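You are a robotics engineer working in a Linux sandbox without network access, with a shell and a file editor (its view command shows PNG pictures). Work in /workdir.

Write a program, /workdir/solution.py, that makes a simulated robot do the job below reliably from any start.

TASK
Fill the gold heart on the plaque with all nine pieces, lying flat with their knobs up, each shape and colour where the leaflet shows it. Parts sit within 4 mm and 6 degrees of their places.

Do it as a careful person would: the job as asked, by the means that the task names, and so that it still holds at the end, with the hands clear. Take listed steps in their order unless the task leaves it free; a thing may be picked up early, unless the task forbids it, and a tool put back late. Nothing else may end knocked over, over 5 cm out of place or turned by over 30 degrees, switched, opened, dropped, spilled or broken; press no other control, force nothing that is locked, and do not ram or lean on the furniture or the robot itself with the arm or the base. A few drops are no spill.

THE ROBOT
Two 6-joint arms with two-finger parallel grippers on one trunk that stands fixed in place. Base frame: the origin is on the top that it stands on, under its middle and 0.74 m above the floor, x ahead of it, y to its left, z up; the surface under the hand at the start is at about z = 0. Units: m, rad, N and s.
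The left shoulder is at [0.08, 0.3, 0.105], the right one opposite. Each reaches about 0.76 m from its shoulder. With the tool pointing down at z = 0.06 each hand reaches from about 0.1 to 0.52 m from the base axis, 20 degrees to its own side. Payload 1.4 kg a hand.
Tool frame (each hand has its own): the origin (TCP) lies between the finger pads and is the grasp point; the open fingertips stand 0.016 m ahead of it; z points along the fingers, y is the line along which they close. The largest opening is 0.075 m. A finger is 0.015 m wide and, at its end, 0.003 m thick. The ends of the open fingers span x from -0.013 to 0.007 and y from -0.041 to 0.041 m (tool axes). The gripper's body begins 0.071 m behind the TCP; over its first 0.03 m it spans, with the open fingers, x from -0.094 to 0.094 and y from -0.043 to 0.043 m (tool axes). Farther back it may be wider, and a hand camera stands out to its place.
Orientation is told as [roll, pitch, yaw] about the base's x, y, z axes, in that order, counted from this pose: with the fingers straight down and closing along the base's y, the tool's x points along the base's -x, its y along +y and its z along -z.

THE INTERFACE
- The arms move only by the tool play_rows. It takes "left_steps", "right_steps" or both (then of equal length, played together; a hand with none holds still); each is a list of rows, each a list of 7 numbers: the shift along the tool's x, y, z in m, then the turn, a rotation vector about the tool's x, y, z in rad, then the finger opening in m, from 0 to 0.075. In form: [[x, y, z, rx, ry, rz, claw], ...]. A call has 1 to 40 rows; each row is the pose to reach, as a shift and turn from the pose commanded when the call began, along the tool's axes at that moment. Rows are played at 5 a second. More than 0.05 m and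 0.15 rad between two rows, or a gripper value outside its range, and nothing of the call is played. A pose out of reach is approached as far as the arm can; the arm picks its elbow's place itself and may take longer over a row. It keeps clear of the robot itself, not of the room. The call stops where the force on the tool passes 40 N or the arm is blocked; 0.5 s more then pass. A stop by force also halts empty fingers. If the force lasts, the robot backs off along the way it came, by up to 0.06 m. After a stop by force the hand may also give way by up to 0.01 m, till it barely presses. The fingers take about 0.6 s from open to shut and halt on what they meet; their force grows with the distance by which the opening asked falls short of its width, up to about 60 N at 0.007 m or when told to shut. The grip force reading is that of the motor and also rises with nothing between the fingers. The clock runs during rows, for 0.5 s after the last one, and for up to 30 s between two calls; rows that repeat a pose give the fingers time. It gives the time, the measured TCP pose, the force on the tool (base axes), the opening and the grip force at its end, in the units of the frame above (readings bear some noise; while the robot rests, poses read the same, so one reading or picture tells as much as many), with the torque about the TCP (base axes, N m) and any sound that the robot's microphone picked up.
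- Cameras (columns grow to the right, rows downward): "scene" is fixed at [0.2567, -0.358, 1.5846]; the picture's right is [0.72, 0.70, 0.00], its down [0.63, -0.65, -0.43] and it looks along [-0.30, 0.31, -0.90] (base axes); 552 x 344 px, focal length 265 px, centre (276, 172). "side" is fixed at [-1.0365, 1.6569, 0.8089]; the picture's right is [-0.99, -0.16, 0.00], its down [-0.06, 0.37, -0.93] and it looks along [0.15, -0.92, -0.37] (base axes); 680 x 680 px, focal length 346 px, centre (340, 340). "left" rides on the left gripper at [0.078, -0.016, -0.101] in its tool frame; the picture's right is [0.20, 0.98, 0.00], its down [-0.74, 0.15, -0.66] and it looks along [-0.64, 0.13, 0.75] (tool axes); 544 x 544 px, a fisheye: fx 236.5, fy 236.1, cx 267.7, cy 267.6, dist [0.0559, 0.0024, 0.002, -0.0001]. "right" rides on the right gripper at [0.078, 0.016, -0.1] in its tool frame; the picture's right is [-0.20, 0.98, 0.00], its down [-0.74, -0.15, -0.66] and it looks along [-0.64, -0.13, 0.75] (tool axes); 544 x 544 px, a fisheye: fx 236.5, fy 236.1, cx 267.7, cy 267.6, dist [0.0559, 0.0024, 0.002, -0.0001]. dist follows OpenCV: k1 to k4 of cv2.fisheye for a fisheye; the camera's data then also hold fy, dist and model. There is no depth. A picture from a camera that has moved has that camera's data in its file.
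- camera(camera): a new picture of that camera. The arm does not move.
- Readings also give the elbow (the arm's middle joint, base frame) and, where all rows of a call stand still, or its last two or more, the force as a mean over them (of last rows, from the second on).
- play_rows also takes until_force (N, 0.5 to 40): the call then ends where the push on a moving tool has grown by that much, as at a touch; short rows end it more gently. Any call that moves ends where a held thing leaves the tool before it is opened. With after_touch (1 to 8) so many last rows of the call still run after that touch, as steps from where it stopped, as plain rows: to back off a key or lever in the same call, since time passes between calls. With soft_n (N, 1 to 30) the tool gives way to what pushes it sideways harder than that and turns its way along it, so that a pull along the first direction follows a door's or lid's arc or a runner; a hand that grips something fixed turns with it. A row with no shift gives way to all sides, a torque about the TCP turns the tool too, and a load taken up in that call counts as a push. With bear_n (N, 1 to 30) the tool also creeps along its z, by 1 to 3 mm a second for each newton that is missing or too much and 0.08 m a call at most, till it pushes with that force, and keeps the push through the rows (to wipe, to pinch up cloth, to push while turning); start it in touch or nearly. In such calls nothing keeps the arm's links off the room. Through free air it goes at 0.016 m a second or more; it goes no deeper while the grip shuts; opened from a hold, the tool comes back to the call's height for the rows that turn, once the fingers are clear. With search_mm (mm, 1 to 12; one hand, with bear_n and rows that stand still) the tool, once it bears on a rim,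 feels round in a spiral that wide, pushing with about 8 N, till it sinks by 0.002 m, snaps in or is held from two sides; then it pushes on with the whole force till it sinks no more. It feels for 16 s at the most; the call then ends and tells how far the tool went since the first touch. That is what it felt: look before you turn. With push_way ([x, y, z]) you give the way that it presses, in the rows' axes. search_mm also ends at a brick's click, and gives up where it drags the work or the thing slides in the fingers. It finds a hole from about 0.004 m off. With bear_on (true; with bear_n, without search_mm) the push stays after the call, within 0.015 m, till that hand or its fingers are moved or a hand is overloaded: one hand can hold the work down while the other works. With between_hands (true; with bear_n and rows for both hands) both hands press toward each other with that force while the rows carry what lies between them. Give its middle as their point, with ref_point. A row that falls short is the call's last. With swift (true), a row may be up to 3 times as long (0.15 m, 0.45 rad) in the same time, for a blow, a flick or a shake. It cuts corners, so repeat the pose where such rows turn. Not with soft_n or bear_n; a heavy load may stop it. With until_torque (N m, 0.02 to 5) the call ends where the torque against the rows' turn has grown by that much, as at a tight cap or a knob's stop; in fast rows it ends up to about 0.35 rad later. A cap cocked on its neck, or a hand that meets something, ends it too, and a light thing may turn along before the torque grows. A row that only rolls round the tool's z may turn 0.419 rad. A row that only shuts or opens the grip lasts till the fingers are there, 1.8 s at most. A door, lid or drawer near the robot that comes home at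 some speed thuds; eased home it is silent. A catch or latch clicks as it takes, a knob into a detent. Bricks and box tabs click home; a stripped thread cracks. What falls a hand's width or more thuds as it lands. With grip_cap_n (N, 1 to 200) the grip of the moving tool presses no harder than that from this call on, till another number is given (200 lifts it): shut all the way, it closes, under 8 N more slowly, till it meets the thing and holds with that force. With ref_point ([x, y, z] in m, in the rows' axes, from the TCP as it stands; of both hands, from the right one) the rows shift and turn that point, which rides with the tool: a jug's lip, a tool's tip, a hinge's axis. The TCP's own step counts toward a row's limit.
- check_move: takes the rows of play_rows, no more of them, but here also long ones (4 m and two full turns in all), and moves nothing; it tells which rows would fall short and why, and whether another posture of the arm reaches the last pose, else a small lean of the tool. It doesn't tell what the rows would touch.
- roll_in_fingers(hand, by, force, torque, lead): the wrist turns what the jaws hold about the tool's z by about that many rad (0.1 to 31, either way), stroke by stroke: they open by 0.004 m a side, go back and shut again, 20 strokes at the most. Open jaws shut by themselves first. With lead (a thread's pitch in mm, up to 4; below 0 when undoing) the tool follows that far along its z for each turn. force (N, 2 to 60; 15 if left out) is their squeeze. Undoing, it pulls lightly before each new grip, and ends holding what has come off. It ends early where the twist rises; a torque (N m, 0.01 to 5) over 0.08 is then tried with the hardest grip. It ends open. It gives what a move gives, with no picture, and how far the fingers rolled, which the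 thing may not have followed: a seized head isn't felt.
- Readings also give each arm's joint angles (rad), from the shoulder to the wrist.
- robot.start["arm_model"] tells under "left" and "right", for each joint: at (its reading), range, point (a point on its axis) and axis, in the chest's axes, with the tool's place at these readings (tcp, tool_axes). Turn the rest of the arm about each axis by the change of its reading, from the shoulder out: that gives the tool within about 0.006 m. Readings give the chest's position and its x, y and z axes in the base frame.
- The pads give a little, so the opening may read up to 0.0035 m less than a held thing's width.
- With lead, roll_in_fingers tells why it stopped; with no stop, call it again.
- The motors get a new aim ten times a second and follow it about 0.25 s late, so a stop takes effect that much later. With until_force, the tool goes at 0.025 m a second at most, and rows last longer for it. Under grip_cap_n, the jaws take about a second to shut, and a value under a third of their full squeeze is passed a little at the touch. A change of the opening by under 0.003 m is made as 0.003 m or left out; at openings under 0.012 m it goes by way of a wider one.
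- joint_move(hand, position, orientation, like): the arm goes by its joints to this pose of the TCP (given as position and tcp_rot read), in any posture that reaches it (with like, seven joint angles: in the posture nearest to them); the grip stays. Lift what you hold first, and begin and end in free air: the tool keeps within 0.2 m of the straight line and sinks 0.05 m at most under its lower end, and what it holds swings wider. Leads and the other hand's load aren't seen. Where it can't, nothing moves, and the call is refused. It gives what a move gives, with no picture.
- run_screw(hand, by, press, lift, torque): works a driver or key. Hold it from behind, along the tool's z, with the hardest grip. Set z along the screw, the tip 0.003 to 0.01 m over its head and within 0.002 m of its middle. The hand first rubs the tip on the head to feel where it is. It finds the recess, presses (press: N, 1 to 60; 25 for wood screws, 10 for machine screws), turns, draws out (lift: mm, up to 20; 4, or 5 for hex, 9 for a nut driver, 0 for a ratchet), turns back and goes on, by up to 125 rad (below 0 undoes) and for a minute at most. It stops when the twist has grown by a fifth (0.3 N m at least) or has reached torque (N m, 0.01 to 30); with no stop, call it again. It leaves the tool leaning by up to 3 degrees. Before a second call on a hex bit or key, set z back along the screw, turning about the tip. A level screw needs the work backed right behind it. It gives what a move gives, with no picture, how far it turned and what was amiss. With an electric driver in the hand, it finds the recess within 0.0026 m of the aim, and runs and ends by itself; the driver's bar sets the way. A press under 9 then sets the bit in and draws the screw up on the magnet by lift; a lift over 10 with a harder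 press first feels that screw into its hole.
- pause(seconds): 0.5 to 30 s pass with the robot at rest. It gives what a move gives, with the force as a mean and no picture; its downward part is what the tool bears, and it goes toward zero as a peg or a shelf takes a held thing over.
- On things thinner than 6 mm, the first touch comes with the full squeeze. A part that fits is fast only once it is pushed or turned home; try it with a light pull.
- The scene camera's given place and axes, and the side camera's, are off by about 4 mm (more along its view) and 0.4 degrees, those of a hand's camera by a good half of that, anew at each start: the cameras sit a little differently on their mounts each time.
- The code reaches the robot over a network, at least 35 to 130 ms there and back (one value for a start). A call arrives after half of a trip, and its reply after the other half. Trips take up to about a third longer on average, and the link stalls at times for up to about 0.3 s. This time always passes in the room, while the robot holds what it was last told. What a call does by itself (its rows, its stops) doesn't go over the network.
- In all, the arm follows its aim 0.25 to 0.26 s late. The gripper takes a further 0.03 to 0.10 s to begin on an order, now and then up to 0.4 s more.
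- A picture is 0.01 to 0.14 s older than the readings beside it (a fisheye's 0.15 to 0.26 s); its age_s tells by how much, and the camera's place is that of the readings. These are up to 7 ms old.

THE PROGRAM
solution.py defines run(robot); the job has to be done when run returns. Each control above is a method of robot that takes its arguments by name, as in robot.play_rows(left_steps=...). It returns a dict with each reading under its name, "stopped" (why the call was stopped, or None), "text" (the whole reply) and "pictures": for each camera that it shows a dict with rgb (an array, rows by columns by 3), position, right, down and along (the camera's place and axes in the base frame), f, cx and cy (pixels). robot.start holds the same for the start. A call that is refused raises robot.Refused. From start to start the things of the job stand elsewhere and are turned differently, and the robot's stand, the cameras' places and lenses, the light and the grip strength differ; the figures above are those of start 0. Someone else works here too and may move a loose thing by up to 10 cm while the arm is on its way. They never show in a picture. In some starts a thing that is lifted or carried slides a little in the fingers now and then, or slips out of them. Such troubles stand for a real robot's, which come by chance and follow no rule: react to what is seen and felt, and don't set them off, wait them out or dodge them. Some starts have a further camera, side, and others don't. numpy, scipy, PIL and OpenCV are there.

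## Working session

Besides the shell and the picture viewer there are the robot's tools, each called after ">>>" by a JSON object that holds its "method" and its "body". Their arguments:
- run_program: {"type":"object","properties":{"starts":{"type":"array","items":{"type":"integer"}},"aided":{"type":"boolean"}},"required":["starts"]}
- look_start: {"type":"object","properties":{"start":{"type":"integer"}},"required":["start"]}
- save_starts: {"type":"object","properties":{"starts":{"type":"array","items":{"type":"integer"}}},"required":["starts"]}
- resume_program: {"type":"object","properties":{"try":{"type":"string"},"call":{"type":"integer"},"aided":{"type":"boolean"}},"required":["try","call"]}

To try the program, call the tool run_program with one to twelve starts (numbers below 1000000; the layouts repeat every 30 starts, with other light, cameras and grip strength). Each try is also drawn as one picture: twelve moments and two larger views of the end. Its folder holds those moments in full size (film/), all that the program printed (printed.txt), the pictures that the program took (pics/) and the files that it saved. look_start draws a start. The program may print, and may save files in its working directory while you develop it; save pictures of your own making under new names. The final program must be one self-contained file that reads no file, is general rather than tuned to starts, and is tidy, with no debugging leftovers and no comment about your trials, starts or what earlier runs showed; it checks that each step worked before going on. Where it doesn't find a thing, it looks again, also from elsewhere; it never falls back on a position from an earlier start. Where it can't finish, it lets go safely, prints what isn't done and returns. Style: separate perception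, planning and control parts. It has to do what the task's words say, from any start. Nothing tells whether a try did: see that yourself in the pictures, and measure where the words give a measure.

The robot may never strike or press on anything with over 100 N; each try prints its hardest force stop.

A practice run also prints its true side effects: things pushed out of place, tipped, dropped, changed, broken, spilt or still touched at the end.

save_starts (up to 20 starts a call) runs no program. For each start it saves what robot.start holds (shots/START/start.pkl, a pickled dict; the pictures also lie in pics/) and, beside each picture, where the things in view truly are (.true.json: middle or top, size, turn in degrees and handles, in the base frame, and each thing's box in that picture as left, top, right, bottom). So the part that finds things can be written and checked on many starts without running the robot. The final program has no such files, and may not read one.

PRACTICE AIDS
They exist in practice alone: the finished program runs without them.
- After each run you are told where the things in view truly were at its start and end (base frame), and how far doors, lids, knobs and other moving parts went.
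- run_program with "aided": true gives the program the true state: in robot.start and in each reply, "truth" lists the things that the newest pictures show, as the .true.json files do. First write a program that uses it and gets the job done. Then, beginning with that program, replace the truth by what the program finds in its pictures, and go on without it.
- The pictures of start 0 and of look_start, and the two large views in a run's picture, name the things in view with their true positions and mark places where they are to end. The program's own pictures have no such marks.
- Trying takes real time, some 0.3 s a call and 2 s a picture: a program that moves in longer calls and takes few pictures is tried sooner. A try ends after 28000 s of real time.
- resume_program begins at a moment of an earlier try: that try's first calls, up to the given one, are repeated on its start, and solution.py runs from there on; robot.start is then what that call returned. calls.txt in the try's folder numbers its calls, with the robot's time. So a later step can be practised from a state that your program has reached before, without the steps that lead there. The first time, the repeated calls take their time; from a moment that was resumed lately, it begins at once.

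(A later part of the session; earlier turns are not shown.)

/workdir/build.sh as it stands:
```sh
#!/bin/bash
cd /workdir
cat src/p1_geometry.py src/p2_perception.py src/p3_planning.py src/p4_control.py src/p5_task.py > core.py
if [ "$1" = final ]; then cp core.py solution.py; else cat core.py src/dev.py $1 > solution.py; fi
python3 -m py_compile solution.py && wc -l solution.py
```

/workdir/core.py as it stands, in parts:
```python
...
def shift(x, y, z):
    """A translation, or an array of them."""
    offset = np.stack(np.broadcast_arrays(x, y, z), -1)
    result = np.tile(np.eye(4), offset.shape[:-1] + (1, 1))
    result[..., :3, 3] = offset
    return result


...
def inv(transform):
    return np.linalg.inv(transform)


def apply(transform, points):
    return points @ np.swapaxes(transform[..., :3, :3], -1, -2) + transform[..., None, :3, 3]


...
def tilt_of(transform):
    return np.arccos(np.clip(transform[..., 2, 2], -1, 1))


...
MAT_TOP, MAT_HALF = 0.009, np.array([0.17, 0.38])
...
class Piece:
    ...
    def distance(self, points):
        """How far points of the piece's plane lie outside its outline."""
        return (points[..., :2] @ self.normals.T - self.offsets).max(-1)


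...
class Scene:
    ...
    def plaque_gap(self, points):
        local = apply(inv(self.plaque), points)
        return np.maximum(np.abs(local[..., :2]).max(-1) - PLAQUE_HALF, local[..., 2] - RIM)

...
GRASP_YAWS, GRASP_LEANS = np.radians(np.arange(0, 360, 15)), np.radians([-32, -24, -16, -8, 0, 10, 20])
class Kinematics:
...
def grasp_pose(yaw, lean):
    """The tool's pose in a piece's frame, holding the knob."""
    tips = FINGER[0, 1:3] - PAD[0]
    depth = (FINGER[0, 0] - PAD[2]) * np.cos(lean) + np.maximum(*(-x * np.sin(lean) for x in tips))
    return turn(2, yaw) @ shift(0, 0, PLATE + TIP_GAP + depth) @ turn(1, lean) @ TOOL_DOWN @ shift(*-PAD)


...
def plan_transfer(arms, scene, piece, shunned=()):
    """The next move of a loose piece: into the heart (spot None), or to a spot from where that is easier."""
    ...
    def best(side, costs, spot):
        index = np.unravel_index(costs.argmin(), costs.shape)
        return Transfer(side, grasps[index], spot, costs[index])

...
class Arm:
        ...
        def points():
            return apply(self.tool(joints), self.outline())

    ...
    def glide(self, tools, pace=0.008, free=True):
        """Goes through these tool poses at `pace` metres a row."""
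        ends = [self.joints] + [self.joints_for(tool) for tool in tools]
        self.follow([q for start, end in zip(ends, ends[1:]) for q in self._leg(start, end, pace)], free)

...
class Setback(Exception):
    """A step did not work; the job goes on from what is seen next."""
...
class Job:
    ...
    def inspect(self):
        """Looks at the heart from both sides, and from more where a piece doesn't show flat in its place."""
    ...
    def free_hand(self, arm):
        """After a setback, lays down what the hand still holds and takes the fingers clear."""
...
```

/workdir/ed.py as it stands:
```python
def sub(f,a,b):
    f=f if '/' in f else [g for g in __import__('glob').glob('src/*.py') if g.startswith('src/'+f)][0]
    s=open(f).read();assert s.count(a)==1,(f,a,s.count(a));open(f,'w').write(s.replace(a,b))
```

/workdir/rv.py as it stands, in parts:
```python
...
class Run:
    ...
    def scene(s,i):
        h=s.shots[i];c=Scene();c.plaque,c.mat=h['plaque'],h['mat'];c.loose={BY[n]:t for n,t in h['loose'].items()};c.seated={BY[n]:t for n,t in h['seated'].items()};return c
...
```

```bash
cd /workdir && cat src/p2_perception.py; cat ed.py; cat t_plan.py; cat fin.py; cat src/x_drop.py
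```

```text
# ======================================================================================
# Perception
# ======================================================================================

Fit = namedtuple('Fit', 'pose quality seen')
Marks = namedtuple('Marks', 'view points pixels normals weights counted')
AGAINST_SHADE = 0.25
WORKSPACE = np.array([(0.05, -0.62), (0.64, 0.66)])
AHEAD = WORKSPACE.mean(0)
LOOSELY = (0.02, 0.02, 0.012, 0.08, 0.08, 0.3)
LEVEL = (0.02, 0.02, 0.012, 0.012, 0.012, 0.3)
CLOSELY = (0.004, 0.004, 0.004, 0.04, 0.04, 0.06)
HELD_FAST = (0.002, 0.0004, 0.001, 0.006, 0.015, 0.05)
HELD_LOOSELY = (0.005, 0.0004, 0.005, 0.006, 0.2, 0.2)


def chroma(pixels):
    logs = np.log(np.maximum(pixels, 0) + 0.09)
    return logs[..., ::2] - logs[..., 1:2]


def off_colour(ratios, colour):
    """How far these log ratios lie from a colour's range."""
    offset, span = ratios - colour[..., 0, :], colour[..., 1, :] - colour[..., 0, :]
    along = np.clip((offset * span).sum(-1) / (span * span).sum(-1), 0, 1)
    return norm(offset - along[..., None] * span)


def mat_colour(picture):
    """The colour of the mat, which is the bluest of the pale things under the hand."""
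    pixels = picture['rgb'][30:230, 110:440].reshape(-1, 3).astype(np.float32)
    ratios = chroma(pixels)
    pale = (np.abs(ratios - (-0.05, 0.02)) < 0.2).all(1) & (pixels.max(1) < 250) & (pixels.min(1) > 80)
    if pale.sum() < 1500:
        return None
    blueness = ratios[pale, 1] - ratios[pale, 0]
    return np.median(pixels[pale][blueness > np.percentile(blueness, 90) - 0.1], 0)


class View:
    """A picture of a hand camera, balanced on the mat's colour, with the hand itself masked."""

    def __init__(self, picture, grey, tool, mount, opening):
        self.image = (picture['rgb'] / grey).astype(np.float32)
        self.chroma = chroma(cv2.GaussianBlur(self.image, (0, 0), 1.0))
        self.focal, self.centre = np.array([picture['f'], picture['fy']]), np.array([picture['cx'], picture['cy']])
        self.distortion = np.r_[picture['dist'][::-1], 1.0]
        self.tool, self.opening, self.camera = tool, opening, tool @ mount
        self.to_camera = inv(self.camera)
        self.hidden = np.ones(self.image.shape[:2], np.uint8)
        rows, columns = self.hidden.shape
        cv2.circle(self.hidden[3:-3, 3:-3], (columns // 2 - 3, rows // 2 - 3), int(0.505 * rows), 0, -1)
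        fingers = [finger_corners(opening, side) for side in (-1, 1)]
        parts = [np.r_[a, b] for sections in fingers for a, b in zip(sections, sections[1:])]
        body = np.array(list(product((-0.09, 0.012), (-0.052, 0.052), (-0.06, -0.16))))
        self.hidden = self.hiding(apply(tool, points) for points in parts + [body]).hidden
        self._likeness = {}

    def hiding(self, bodies):
        """The same view with these convex bodies masked too."""
        view = copy(self)
        view.hidden = self.hidden.copy()
        for points in bodies:
            hull = cv2.convexHull(np.round(self.project(points)).astype(np.int32))
            cv2.fillConvexPoly(view.hidden, hull, 1)
            cv2.polylines(view.hidden, [hull], True, 1, 3)
        return view

    def relative_to(self, frame):
        """The same view for points that are given in that frame."""
        view = copy(self)
        view.camera, view.to_camera = inv(frame) @ self.camera, self.to_camera @ frame
        return view

    def project(self, points):
        local = points @ self.to_camera[:3, :3].T + self.to_camera[:3, 3]
        radius = np.maximum(np.hypot(local[..., 0], local[..., 1]), 1e-9)
        angle = np.minimum(np.arctan2(radius, local[..., 2]), 1.6)
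        scale = angle * np.polyval(self.distortion, angle ** 2) / radius
        return local[..., :2] * scale[..., None] * self.focal + self.centre

    def ray(self, pixel):
        offset = (pixel - self.centre) / self.focal
        radius = angle = max(norm(offset), 1e-9)
        for _ in range(8):
            angle = radius / np.polyval(self.distortion, angle ** 2)
        return self.camera[:3, :3] @ np.r_[offset * np.sin(angle) / radius, np.cos(angle)]

    @staticmethod
    def sample(image, pixels, outside=0):
        pixels = pixels.astype(np.float32)
        flat = pixels.ndim == 2
        pixels = pixels[None] if flat else pixels
        values = cv2.remap(image, pixels[..., 0], pixels[..., 1], cv2.INTER_LINEAR, borderValue=outside)
        return values[0] if flat else values

    def likeness(self, colour):
        """Per pixel, from -0.5 to 0.5, how much it has that colour; 0 where it is masked."""
        if colour not in self._likeness:
            width = 0.11 if colour == 'mat' else 0.19
            value = 1 / (1 + (off_colour(self.chroma, COLOURS[colour]) / width) ** 6) - 0.5
            self._likeness[colour] = value.astype(np.float32)
        return self._likeness[colour] * (1 - self.hidden)

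    def shows(self, points):
        """For each point, whether it is not masked."""
        return self.sample(self.hidden, self.project(points), 1) == 0

    def across(self, points, tangents, outward):
        """Pixels of edge points, with the unit vectors that cross the edge outward in the picture."""
        pixels = self.project(points)
        along = self.project(points + 1e-4 * tangents) - pixels
        normals = along[:, ::-1] * (1, -1) / np.maximum(norm(along), 1e-12)[:, None]
        flipped = ((self.project(points + 1e-4 * outward) - pixels) * normals).sum(1) < 0
        return pixels, np.where(flipped[:, None], -normals, normals)

    def profiles(self, pixels, normals, steps):
        """Colours on lines across an edge, and their change from step to step."""
        grid = pixels[:, None] + steps[:, None] * normals[:, None]
        along = (normals[:, ::-1] * (1, -1))[:, None]
        colours = sum(self.sample(self.image, grid + k * along) for k in (-1.2, 0, 1.2)) / 3
        change = colours[:, 7:-5] - colours[:, 5:-7] + 0.7 * (colours[:, 8:-4] - colours[:, 4:-8])
        return grid, colours[:, 1:-11], change


def best_peaks(strength, merit, steps):
    """For each profile, the place and merit of its best peak of strength."""
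    peak = np.zeros(strength.shape, bool)
    peak[:, 1:-1] = (strength[:, 1:-1] >= strength[:, :-2]) & (strength[:, 1:-1] > strength[:, 2:])
    merit = merit * peak
    rows, best = np.arange(len(merit)), np.clip(merit.argmax(1), 1, len(steps) - 2)
    before, top, after = (strength[rows, best + k] for k in (-1, 0, 1))
    nudge = 0.25 * (before - after) / np.minimum(before - 2 * top + after, -1e-6)
    return steps[best] + np.clip(nudge, -0.25, 0.25), merit[rows, best]


def trace(view, edges, placed, reach, clear, creases=True):
    """Looks for each edge point within `reach` pixels of where the pose puts it.

    Where a wall stands `clear` of other things, the outline is taken from the change of hue, which
    shading doesn't disturb, and the wall's upper edge is a second mark. Elsewhere that edge is the only one.
    """
    rotation, feet = placed[:3, :3], edges.points - edges.drop[:, None] * Z
    tops, normals = view.across(apply(placed, edges.points), np.cross(Z, edges.normals) @ rotation.T,
                                edges.normals @ rotation.T)
    wall = ((view.project(apply(placed, feet)) - tops) * normals).sum(1)
    clear = np.broadcast_to(clear, wall.shape)
    index = np.r_[np.arange(len(wall)), np.flatnonzero(clear & (wall > max(3, reach)) & creases)]
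    first, wall, clear, normals = np.arange(len(index)) < len(wall), wall[index], clear[index], normals[index]
    points = np.where((first & clear & (wall > 0))[:, None], feet[index], edges.points[index])
    pixels, steps = view.project(apply(placed, points)), np.arange(-reach - 3, reach + 3.01, 0.5)
    grid, inner, change = view.profiles(pixels, normals, steps)
    free = view.sample(view.hidden, grid, 1) == 0
    alike = np.exp(-0.5 * (off_colour(chroma(inner), edges.colour[index, None]) / 0.12) ** 2)
    own = (inner * alike[..., None] ** 4).sum(1, keepdims=True) + 1e-9
    whole, hue = norm(change), norm(np.cross(change, own)) / norm(own)
    by_hue = first & clear & (wall > -0.5) & (wall < reach + 2)
    strength = np.where(by_hue[:, None], 1.6 * hue, whole)
    contrast = strength / (norm(inner) + 0.3)
    merit = np.minimum(contrast, 0.25) * (contrast > 0.05) * free[:, 6:-6] * free[:, 2:-10]
    merit *= alike * np.exp(-0.5 * (steps[6:-6] / reach) ** 2)
    into_shade = np.where((wall[:, None] < 1.5) | (change.sum(2) < 0), 1, AGAINST_SHADE)
    merit *= np.where(clear[:, None], first[:, None] | (hue < 0.25 * whole), into_shade)
    offsets, merit = best_peaks(strength, merit, steps[6:-6])
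    weights = (merit > 0.015) * np.where(~first | ~clear & (wall > 0.2) & (wall < 2.5), 0.3, 1.0)
    middle = len(steps) // 2
    return Marks(view, points, pixels + offsets[:, None] * normals, normals, weights,
                 first & free[:, middle] & free[:, middle - 4])


def misses_of(traces, placed):
    return np.concatenate([((marks.view.project(apply(placed, marks.points)) - marks.pixels) * marks.normals).sum(-1)
                           for marks in traces], -1)


def align(traces, placed, prior, spread, noise, frame=np.eye(4)):
    """Moves a pose till its points lie on the marks. `spread` is the prior's doubt along the axes of a frame on it."""
    stiffness, back = 1 / np.square(spread), inv(frame)
    nudges = frame @ np.array([np.eye(4)] + [twist(1e-5 * e) for e in np.eye(6)]) @ back
    weights = np.concatenate([marks.weights for marks in traces])
    for step in range(4):
        misses = misses_of(traces, placed @ nudges)
        slope = (misses[1:] - misses[0]) / 1e-5
        scale = max(0.5, noise / (3 + step))
        weighted = slope * weights / (1 + (misses[0] / scale) ** 2) ** 2 / scale ** 2
        pull = weighted @ misses[0] + stiffness * untwist(back @ inv(prior) @ placed @ frame)
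        placed = placed @ frame @ twist(-np.linalg.solve(weighted @ slope.T + np.diag(stiffness), pull)) @ back
    return placed


def hit_counts(traces, placed, tolerance=0.8):
    """How many of the marks that should show lie on the model, and how many should show."""
    weights, counted = joined([(marks.weights, marks.counted) for marks in traces])
    return ((np.abs(misses_of(traces, placed)) < tolerance) & (weights > 0) & counted).sum(), max(counted.sum(), 1)


def refine(views, piece, guess, spread, reaches, clear=True, frame=np.eye(4)):
    """Fits a piece to the pictures, given a guess that is `spread` uncertain."""
    placed = guess
    for reach in reaches:
        plates = [trace(view.hiding([apply(placed, KNOB)]), piece.edges, placed, reach, clear) for view in views]
        knobs = [trace(view, KNOB_EDGES, placed, reach, True, False) for view in views]
        placed = align(plates + knobs, placed, guess, spread, reach, frame)
    hits, shown = hit_counts(plates, placed, 0.8 if np.all(clear) else 1.2)
    return Fit(placed, hits / shown, hits / len(piece.edges.points) / len(views))


def match(view, thing, plane, reach, step, yaws):
    """The score and pose of the best match of the thing's colour patch within `reach` on a plane."""
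    inner = int(thing.radius / step) + 4
    outer = inner + int(reach / step)
    axis = np.arange(-outer, outer + 1) * step
    grid = np.stack(np.broadcast_arrays(axis, axis[:, None], 0.7 * PLATE), -1)
    top = view.sample(view.likeness(thing.colour), view.project(grid @ plane[:3, :3].T + plane[:3, 3]))
    best = (-1.0, plane)
    for yaw in yaws:
        kernel = np.zeros((2 * inner + 1,) * 2, np.float32)
        for points, sign in ((thing.inside, 1), (thing.outside, -1)):
            cells = np.round(points @ turn(2, yaw)[:2, :2].T / step).astype(int) + inner
            np.add.at(kernel, (cells[:, 1], cells[:, 0]), sign / len(points))
        _, score, _, cell = cv2.minMaxLoc(cv2.matchTemplate(top, kernel, cv2.TM_CCORR))
        if score > best[0]:
            best = (score, plane @ planar(*((np.array(cell) + inner - outer) * step), 0, yaw))
    return best


def all_yaws(thing, step=0.13):
    period = 2 * np.pi / thing.symmetry
    return np.linspace(0, period, int(period / step), endpoint=False)


def plaque_edges(placed_pieces):
    """The plaque's edges, less the stretches of the rim that pieces (posed in its frame) lie against."""
    keep = np.ones(len(PLAQUE.edges.points), bool)
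    for piece, placed in placed_pieces.items():
        keep &= piece.distance(apply(inv(placed), PLAQUE.edges.points)) > 0.006
    return Edges(*(column[keep] for column in PLAQUE.edges))


def find_plaque(view, expected, contents):
    """The plaque's pose: near where it is expected, else anywhere in the picture."""
    def searches():
        if expected is not None:
            yield expected
            yield match(view, PLAQUE, expected, 0.03, 0.002, (-0.08, 0, 0.08))[1]
        yield match(view, PLAQUE, shift(*AHEAD, FLOOR), 0.36, 0.004, all_yaws(PLAQUE, 0.1))[1]

    edges = plaque_edges(contents)
    for guess in searches():
        placed, masked = guess, view.hiding(apply(guess @ content, KNOB) for content in contents.values())
        for reach in (12, 8, 5, 3, 2):
            traces = [trace(masked, edges, placed, reach, False)]
            placed = align(traces, placed, guess, LOOSELY, reach)
        hits, shown = hit_counts(traces, placed)
        if hits > max(0.6 * shown, 0.25 * len(edges.points)) and tilt_of(placed) < 0.2:
            return placed
    return None


def knob_shows(view, piece, placed):
    """Whether bare wood, not the piece's colour or the mat, shows where the knob's top should be."""
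    top = apply(placed, KNOB[KNOB[:, 2] > PLATE] * (0.55, 0.55, 1))
    free = view.shows(top)
    if free.sum() < 4:
        return True
    seen = view.sample(view.chroma, view.project(top))[free]
    wood = off_colour(seen, COLOURS['wood'])
    return ((wood < off_colour(seen, COLOURS[piece.colour])) & (wood < 0.3)).mean() > 0.6


def knob_hits(view, placed):
    """The share of the knob's outline that shows where the pose puts it."""
    hits, shown = hit_counts([trace(view, KNOB_EDGES, placed, 2, True, False)], placed)
    return hits / shown


def above_table(view, piece, placed):
    """A measured pose, drawn toward the camera if it reaches into the table."""
    sight = view.camera[:3, 3] - placed[:3, 3]
    return shift(*sight / sight[2] * max(-apply(placed, piece.body)[:, 2].min(), 0)) @ placed


def patch_agreement(view, piece, placed):
    """From -1 to 1, how well the piece's colour fills its outline in the picture and ends there."""
    view = view.hiding([apply(placed, KNOB)])
    inside = at_height(np.r_[piece.inside, 0.6 * piece.inside], PLATE)
    groups = [apply(placed, points) for points in (inside, at_height(piece.outside, 0), at_height(piece.outside, PLATE))]
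    filled, low, high = (view.sample(view.likeness(piece.colour), view.project(points)) > 0 for points in groups)
    within, around = view.shows(groups[0]), view.shows(groups[1]) & view.shows(groups[2])
    return filled[within].mean() - (low & high)[around].mean() if within.any() and around.any() else -1.0


def patches(view, piece, plaque):
    """Places where patches of the piece's colour and of about its size lie, with the height of what is under them."""
    count, _, stats, centres = cv2.connectedComponentsWithStats((view.likeness(piece.colour) > 0).astype(np.uint8))
    for area, centre in zip(stats[1:count, cv2.CC_STAT_AREA], centres[1:count]):
        ray = view.ray(centre)
        if area < 40 or ray[2] > -0.45:
            continue
        for height in (FLOOR + PLATE / 2, MAT_TOP):
            distance = (height + PLATE - view.camera[2, 3]) / ray[2]
            point = view.camera[:3, 3] + distance * ray
            if plaque is not None and np.abs(apply(inv(plaque), point[None])[0, :2]).max() < PLAQUE_HALF:
                break
        share = area * (distance / view.focal[0]) ** 2 / -ray[2] / piece.area
        if 0.25 < share < 4 and (WORKSPACE[0] < point[:2]).all() and (point[:2] < WORKSPACE[1]).all():
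            yield shift(point[0], point[1], height)


def refit(view, scene, piece, guess, spread, reaches):
    """Fits a piece that lies among the things of the scene."""
    if scene.plaque is None or scene.plaque_gap(guess[None, :3, 3])[0] > 0.02:
        return refine([view], piece, guess, spread, reaches)
    on_plaque = inv(scene.plaque) @ guess
    clear = scene.clear_walls(piece, levelled(on_plaque, 0) if on_plaque[2, 3] < RIM else on_plaque)
    knobs = [apply(scene.plaque @ placed, KNOB) for other, placed in scene.seated.items() if other is not piece]
    return refine([view.hiding(knobs)], piece, guess, spread, reaches, clear)


def find_piece(view, scene, piece, expected=None):
    """The fit of a piece that lies knob up, level or leaning: where expected, else anywhere in the picture."""
    def fits(guesses, share, spread=LOOSELY):
        rough = [refit(view, scene, piece, guess, spread, (7, 5, 3)) for guess in guesses]
        fine = [refit(view, scene, piece, fit.pose, spread, (3, 2)) for fit in rough if fit.quality > 0.4]
        fine = [fit._replace(quality=fit.quality * patch_agreement(masked, piece, fit.pose)) for fit in fine]
        return [fit for fit in fine if fit.quality > least_quality(fit.pose) and fit.seen > share
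                and -0.012 < fit.pose[2, 3] < 0.05 and knob_shows(view, piece, fit.pose)]

    def least_quality(placed):
        return 0.9 if any(norm(theirs[:2, 3] - placed[:2, 3]) < (0.02 if other in scene.seated else 0.035)
                          for other, theirs in namesakes.items()) else 0.62

    def leaning(spot):
        planes = [spot @ turn(2, way) @ turn(0, lean) @ turn(2, -way) for lean in (0.25, 0.5, 0.8)
                  for way in np.arange(8) * np.pi / 4]
        matches = sorted((match(masked, piece, plane, 0.02, 0.002, all_yaws(piece)) for plane in planes),
                         key=lambda m: -m[0])
        return [placed for _, placed in matches[:6]]

    def near(guess, share):
        return fits([levelled(guess, guess[2, 3])], share, LEVEL) + fits([guess], share)

    namesakes = {other: theirs for other, theirs in scene.others(piece).items() if other.colour == piece.colour}
    masked = view.hiding(apply(theirs, other.body) for other, theirs in namesakes.items() if other in scene.seated)
    found = near(expected, 0.4) if expected is not None else []
    if not any(fit.quality > 0.85 for fit in found):
        for spot in patches(masked, piece, scene.plaque):
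            score, guess = match(masked, piece, spot, 0.025, 0.0015, all_yaws(piece))
            if score > 0.35:
                level = near(guess, 0.55)
                found += level if any(fit.quality > 0.85 for fit in level) else level + fits(leaning(spot), 0.62)
    best = max(found, key=lambda fit: fit.quality + 0.3 * knob_hits(view, fit.pose) - 0.35 * tilt_of(fit.pose), default=None)
    return best and best._replace(pose=above_table(view, piece, best.pose))


def between_pads(grip):
    """The nearest grip that has the knob flat between the pads, and in it a frame on the knob with y along theirs."""
    axis = grip[:3, 2] * (1, 0, 1) / np.hypot(grip[0, 2], grip[2, 2])
    frame = pose(np.c_[np.cross(Y, axis), Y, axis], apply(grip, 0.7 * KNOB_TOP * Z[None])[0] * (1, 0, 1))
    local = shift(0, 0, 0.7 * KNOB_TOP) @ turn(2, yaw_of(inv(grip) @ frame))
    return frame @ inv(local), local


def find_held(view, piece, grip):
    """The fit of the piece that hangs in the fingers, or None. Of like fits, the one nearest to that grip wins."""
    grip, frame = between_pads(grip)
    expected, yaws = view.tool @ grip, np.arange(-5, 6) * 0.1

    def guesses():
        yield expected, HELD_FAST
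        yield expected @ turn(2, yaw_of(inv(expected) @ match(view, piece, expected, 0.003, 0.0015, yaws)[1])), HELD_FAST
        for pitch in (0, -0.25, 0.25, -0.5, 0.5):
            matched = match(view, piece, expected @ frame @ turn(1, pitch) @ inv(frame), 0.012, 0.0015, yaws)[1]
            yield view.tool @ between_pads(inv(view.tool) @ matched)[0], HELD_LOOSELY

    best, best_merit = None, 0.0
    for guess, spread in guesses():
        fit = refine([view], piece, guess, spread, (6, 4, 3, 2, 2), frame=between_pads(inv(view.tool) @ guess)[1])
        change = inv(expected @ frame) @ fit.pose @ frame
        merit = fit.quality + 0.3 * knob_hits(view, fit.pose) - 0.7 * tilt_of(change) - 30 * norm(change[:3, 3])
        if fit.seen > 0.3 and fit.quality > 0.65 and merit > best_merit:
            best, best_merit = fit, merit
        if best and best.quality > 0.88 and spread is HELD_FAST:
            break
    return best


def outline_shift(view, piece, before, after):
    """By how many pixels the outline that shows lies elsewhere for the second pose."""
    marks = trace(view, piece.edges, before, 2, True, False)
    change = misses_of([marks], after) - misses_of([marks], before)
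    return norm(change[marks.counted]) / np.sqrt(max(marks.counted.sum(), 1))


def in_plain_view(view, piece, placed):
    sight = placed[:3, 3] - view.camera[:3, 3]
    return norm(sight) < 0.3 and sight[2] < -0.6 * norm(sight) and view.shows(apply(placed, piece.body * 1.2)).mean() > 0.95


def at_rest(placed):
    """A measured pose, set level if it is nearly so."""
    return levelled(placed, placed[2, 3]) if tilt_of(placed) < 0.06 else placed


def find_mat(views):
    """The middle of the mat, which lies square to the robot, or None."""
    step = 0.004
    xs, ys = np.arange(0.0, 0.72, step), np.arange(-0.66, 0.72, step)
    grid = np.stack(np.broadcast_arrays(xs, ys[:, None], MAT_TOP), -1)
    top = np.zeros(grid.shape[:2], np.float32)
    for view in views:
        steep = norm(grid[..., :2] - view.camera[:2, 3]) < 1.8 * view.camera[2, 3]
        top += steep * view.sample(view.likeness('mat'), view.project(grid))
    size = np.round(2 * MAT_HALF[::-1] / step).astype(int)
    scores = cv2.matchTemplate(np.sign(top) + 0.3, np.ones(size, np.float32), cv2.TM_CCORR)
    _, score, _, cell = cv2.minMaxLoc(scores)
    return np.array([xs[cell[0]], ys[cell[1]]]) + MAT_HALF - step / 2 if score > 0.3 * size.prod() else None


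def find_fingers(view):
    """How far the open fingers stand from where the view's mount puts them, in the tool frame."""
    points, tangents, outward = [], [], []
    t = np.linspace(0.15, 0.85, 6)[:, None]
    for side in (-1, 1):
        corners = finger_corners(view.opening, side)
        runs = [(corners[k, c], corners[k + 1, c], way * side * Y) for k in range(3) for c, way in ((1, 1), (3, -1))]
        for start, end, way in runs + [(0.7 * corners[0, 0] + 0.3 * corners[0, 1], corners[0, 1], Z)]:
            points.append(start + t * (end - start))
            tangents += [(end - start) / norm(end - start)] * len(t)
            outward += [way] * len(t)
    points, rotation, placed = np.concatenate(points), view.tool[:3, :3], view.tool
    for reach in (12, 8, 5, 3, 2):
        pixels, normals = view.across(apply(placed, points), tangents @ rotation.T, outward @ rotation.T)
        steps = np.arange(-reach - 3, reach + 3.01, 0.5)
        _, inner, change = view.profiles(pixels, normals, steps)
        strength = change.sum(2)
        merit = strength * (inner.mean(2) < 0.65) * (off_colour(chroma(inner), COLOURS['white']) < 0.3)
        offsets, merit = best_peaks(strength, merit, steps[6:-6])
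        marks = Marks(view, points, pixels + offsets[:, None] * normals, normals, merit > 0.15, merit > -np.inf)
        placed = align([marks], placed, view.tool, (0.004,) * 3 + (1e-4,) * 3, reach)
    hits, shown = hit_counts([marks], placed)
    return untwist(inv(view.tool) @ placed)[:3] if hits > 0.55 * shown else None


def update_plaque(scene, view):
    """Gives the plaque's pose as this view has it, or None."""
    plaque = find_plaque(view, scene.plaque, scene.seated)
    if plaque is not None:
        scene.plaque = levelled(plaque, FLOOR)
    return plaque


def update_loose(scene, view, pieces):
    """Notes the pieces that show, and forgets those that are no longer where they were."""
    for piece in pieces:
        if piece not in scene.seated:
            known = piece in scene.loose
            near = known and in_plain_view(view, piece, scene.loose[piece])
            fit = find_piece(view, scene, piece, scene.loose[piece] if near else None)
            if fit and (near or not known or fit.quality > 0.85 and in_plain_view(view, piece, fit.pose)):
                scene.loose[piece] = at_rest(fit.pose)
            elif near:
                scene.forget(piece)


def measure_in_heart(views, scene, piece):
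    """The fit of a seated piece in several views, all relative to the plaque."""
    knobs = [apply(placed, KNOB) for other, placed in scene.seated.items() if other is not piece]
    views, placed = [view.hiding(knobs) for view in views], scene.seated[piece]
    clear = scene.clear_walls(piece, placed)
    fits = [refine(views, piece, placed, LOOSELY, reaches, clear) for reaches in ((4, 3, 2, 2), (9, 7, 5, 3, 2, 2))]
    return max(fits, key=lambda fit: fit.seen)


def sub(f,a,b):
    f=f if '/' in f else [g for g in __import__('glob').glob('src/*.py') if g.startswith('src/'+f)][0]
    s=open(f).read();assert s.count(a)==1,(f,a,s.count(a));open(f,'w').write(s.replace(a,b))
import sys
from t_per import *
exec(open('src/p3_planning.py').read())
class A:
    def __init__(s,st,side): s.kinematics=Kinematics(st,side);s.mount=inv(tool_of(st,side))@cam_of(st['pictures'][side])
    def joints_for(s,T): return s.kinematics.joints(T)
def scene_of(k):
    sc=Scene();t=ALL[k]['heart plaque'];sc.plaque=planar(*t['centre'][:2],FLOOR,np.radians(t['yaw']));sc.mat=np.array(ALL[k]['heart mosaic project board']['centre'][:2])
    for p in PIECES:
        T,tl=truth_pose(p,ALL[k])
        if T is not None: sc.loose[p]=T
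    return sc
def simulate(arms,sc):
    out=[]
    for p in PIECES:
        s=''
        for n in range(4):
            if p not in sc.loose: break
            pl=plan_transfer(arms,sc,p)
            if pl is None: s+='NONE';break
            tau=np.degrees(np.arcsin(pl.grasp[2,0]))
            s+=f'{pl.side[0]}{tau:.0f}'
            if pl.spot is None: s+=f'({pl.cost:.0f})';break
            sc.loose[p]=pl.spot;s+='>'
        sc.loose.pop(p,None);sc.seated[p]=p.slot;out.append(s)
    return ' '.join(out)
st=pickle.load(open('shots/0/start.pkl','rb'));arms={s:A(st,s) for s in('left','right')}
if __name__=='__main__':
  for p in PIECES: print(p.name,[(round(np.degrees(yaw_of(c.frame))),round(c.mitre,2)) for c in p.corners])
  for k in range(30):
    t0=time.time();print(k,simulate(arms,scene_of(k)),f'{time.time()-t0:.1f}s')
import sys,pickle,glob
exec(open('src/p1_geometry.py').read())
np.set_printoptions(precision=1,suppress=True,linewidth=200)
def truth_pose(piece,tr):
    t=[x for n,x in tr.items() if n.startswith(piece.name.replace(' piece',''))]
    if not t: return None,0
    t=t[0];bb=(piece.outline.max(0)+piece.outline.min(0))/2
    return planar(*t['centre'][:2],t['centre'][2]-0.012,np.radians(t['yaw']))@shift(*-bb,0),t.get('tilt',0)
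def asdict(tr):
    return tr if isinstance(tr,dict) else {t['name']:t for t in tr}
def errors(tr):
    tr=asdict(tr);t=tr['heart plaque'];P=planar(*t['centre'][:2],FLOOR,np.radians(t['yaw']));out={}
    for p in PIECES:
        t=[x for n,x in tr.items() if n.startswith(p.name.replace(' piece',''))]
        if not t: continue
        T,tl=truth_pose(p,tr);bb=(p.outline.max(0)+p.outline.min(0))/2
        e=inv(p.slot)@turned_like(p,inv(P)@T,p.slot)
        mid=apply(inv(P),np.array([t[0]['centre']]))[0,:2]-(p.slot[:2,3]+bb)
        out[p.name]=(e[:3,3]*1e3,np.degrees(yaw_of(e)),tl,mid*1e3)
    return out
if __name__=='__main__':
    for d in sorted(sum([glob.glob(f'runs/{a}*') for a in sys.argv[1:]],[])):
        L=pickle.load(open(d+'/log.pkl','rb'));tr=L['shots'][-1]['truth']
        print(d)
        for n,(e,y,tl,m) in errors(tr).items(): print(f'   {n:22s} {e} |{norm(e[:2]):.1f}| mid {norm(m):.1f} yaw {y:.1f} tilt {tl}')


DROPPED = set()
_follow2 = Arm.follow


def follow2(self, path, free=True):
    rng = STATE.setdefault('rng', np.random.default_rng(int(abs(self.joints.sum()) * 1e6)))
    if self.piece and free and len(path) > 6 and self.piece not in DROPPED and self.opening == 0 and rng.random() < 0.22:
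        DROPPED.add(self.piece)
        _follow2(self, path[:rng.integers(len(path) // 2, len(path))], free)
        note('STOPPED inject', self.piece.name, self.carried()[:3, 3] * 1e3)
        self.set_fingers(0.02)
        self.set_fingers(0.0)
        raise Halted('injected slip')
    _follow2(self, path, free)


Arm.follow = follow2
```

```bash
cd /workdir && rm -rf src_v7 && cp -r src src_v7 && python3 - <<'E'
from ed import sub
sub('p1', """    body = [(x, y, z) for x, z in ((-0.094, -0.071), (0.094, -0.085), (-0.094, -0.13), (0.1, -0.13))
            for y in (-0.045, 0, 0.045)]
""", """    edges = ((-0.094, -0.071, 9), (0.094, -0.085, 9), (-0.094, -0.13, 3), (0.1, -0.13, 3))
    body = [(x, y, z) for x, z, count in edges for y in np.linspace(-0.045, 0.045, count)]
""")
sub('p1', '''        """For each set of points, how near it comes to the plaque and to the knobs of the other pieces."""
        gap = self.plaque_gap(points).min(-1) + 0.004
''', '''        """For each set of points, how near it comes to what is under it and to the knobs of the other pieces."""
        ground = MAT_TOP * (np.abs(points[..., :2] - self.mat) < MAT_HALF).all(-1)
        gap = np.minimum(self.plaque_gap(points), points[..., 2] - ground).min(-1) + 0.004
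''')
sub('p1', '''    def free_spots(self, piece):
''', '''    def in_the_way(self, piece):
        """A loose piece that reaches into this one's place, or None."""
        place = inv(self.plaque @ piece.slot)
        return next((other for other, placed in self.loose.items()
                     if other is not piece and piece.distance(apply(place @ placed, other.body)).min() < -0.003), None)

    def free_spots(self, piece):
''')
sub('p3', '''GRASP_YAWS, GRASP_LEANS = np.radians(np.arange(0, 360, 15)), np.radians([-32, -24, -16, -8, 0, 10, 20])
''', '''GRASP_YAWS = np.radians(np.arange(0, 360, 15))
GRASP_LEANS = np.radians([-32, -24, -16, -8, 0, 10, 20])
STEEP, STEEP_LEANS = 0.3, np.radians([-40, -28, -14, 0, 14, 28, 40])    # for a piece that leans more than that
''')
sub('p3', '''def plan_transfer(arms, scene, piece, shunned=()):
    """The next move of a loose piece: into the heart (spot None), or to a spot from where that is easier."""
    start = scene.loose[piece]
    grasps = grasp_pose(GRASP_YAWS[:, None], GRASP_LEANS)
''', '''def plan_transfer(arms, scene, piece, shunned=(), aside=False):
    """The next move of a loose piece: into the heart (spot None), or to a spot from where that is easier.

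    A piece that is to go `aside`, or that leans steeply, is laid on the mat in any case.
    """
    start = scene.loose[piece]
    steep = tilt_of(start) > STEEP
    grasps = grasp_pose(GRASP_YAWS[:, None], STEEP_LEANS if steep else GRASP_LEANS)
''')
sub('p3', '''    plans = [best(side, picks[side] + places[side], None) for side in arms]
''', '''    plans = [best(side, picks[side] + places[side] + (np.inf if aside or steep else 0), None) for side in arms]
''')
sub('p5', '''        aim = grasp
        for height in (0.026, 0.006, 0.006, 0.006):
            arm.glide([placed @ shift(0, 0, height) @ aim, placed @ aim], 0.005, free=False)
            aimed = placed @ aim
''', '''        aim = grasp
        # A leaning piece's height is less sure, so the hand first stops short of it.
        descent = [(0.026, 0.009), (0.009, 0.0)] if tilt_of(placed) > NEARLY_LEVEL else [(0.026, 0.0)]
        for above, short in descent + [(0.006, 0.0)] * 3:
            aimed = placed @ shift(0, 0, short) @ aim
            arm.glide([placed @ shift(0, 0, above) @ aim, aimed], 0.005, free=False)
''')
sub('p2', "tilt_of(placed) < 0.06 else placed", "tilt_of(placed) <= NEARLY_LEVEL else placed")
sub('p2', "AGAINST_SHADE = 0.25\n", "AGAINST_SHADE = 0.25\nNEARLY_LEVEL = 0.06\n")
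sub('p5', '''        else:
            raise Setback(f'the {piece.name} does not go in')
''', '''        else:
            self.free_hand(arm)
            self.inspect()
            raise Setback(f'the {piece.name} does not go in')
''')
sub('p5', '''        """One move of a piece toward its place."""
''', '''        """One move of a piece toward its place, or of another one out of that place."""
''')
sub('p5', '''        plan = plan_transfer(self.arms, scene, piece, self.tried[piece])
''', '''        obstacle = scene.in_the_way(piece)
        piece = obstacle or piece
        plan = plan_transfer(self.arms, scene, piece, self.tried[piece], aside=obstacle is not None)
''')
E
./build.sh && time python3 t_plan.py > q_new.txt; diff <(sed 's/ [0-9.]*s$//' q.txt) <(sed 's/ [0-9.]*s$//' q_new.txt); awk '{print $NF}' q_new.txt | tail -30 | tr '\n' ' '
```

```text
1749 solution.py
1.5s 1.9s 1.2s 0.2s 0.2s 1.5s 1.1s 0.2s 1.8s 1.6s 0.2s 0.3s 2.6s 2.7s 2.6s 2.1s 0.2s 1.4s 0.2s 1.2s 1.2s 2.4s 2.7s 4.1s 2.3s 1.4s 2.4s 3.8s 0.3s 0.2s 
real	0m46.013s
user	0m43.117s
sys	0m3.042s
```

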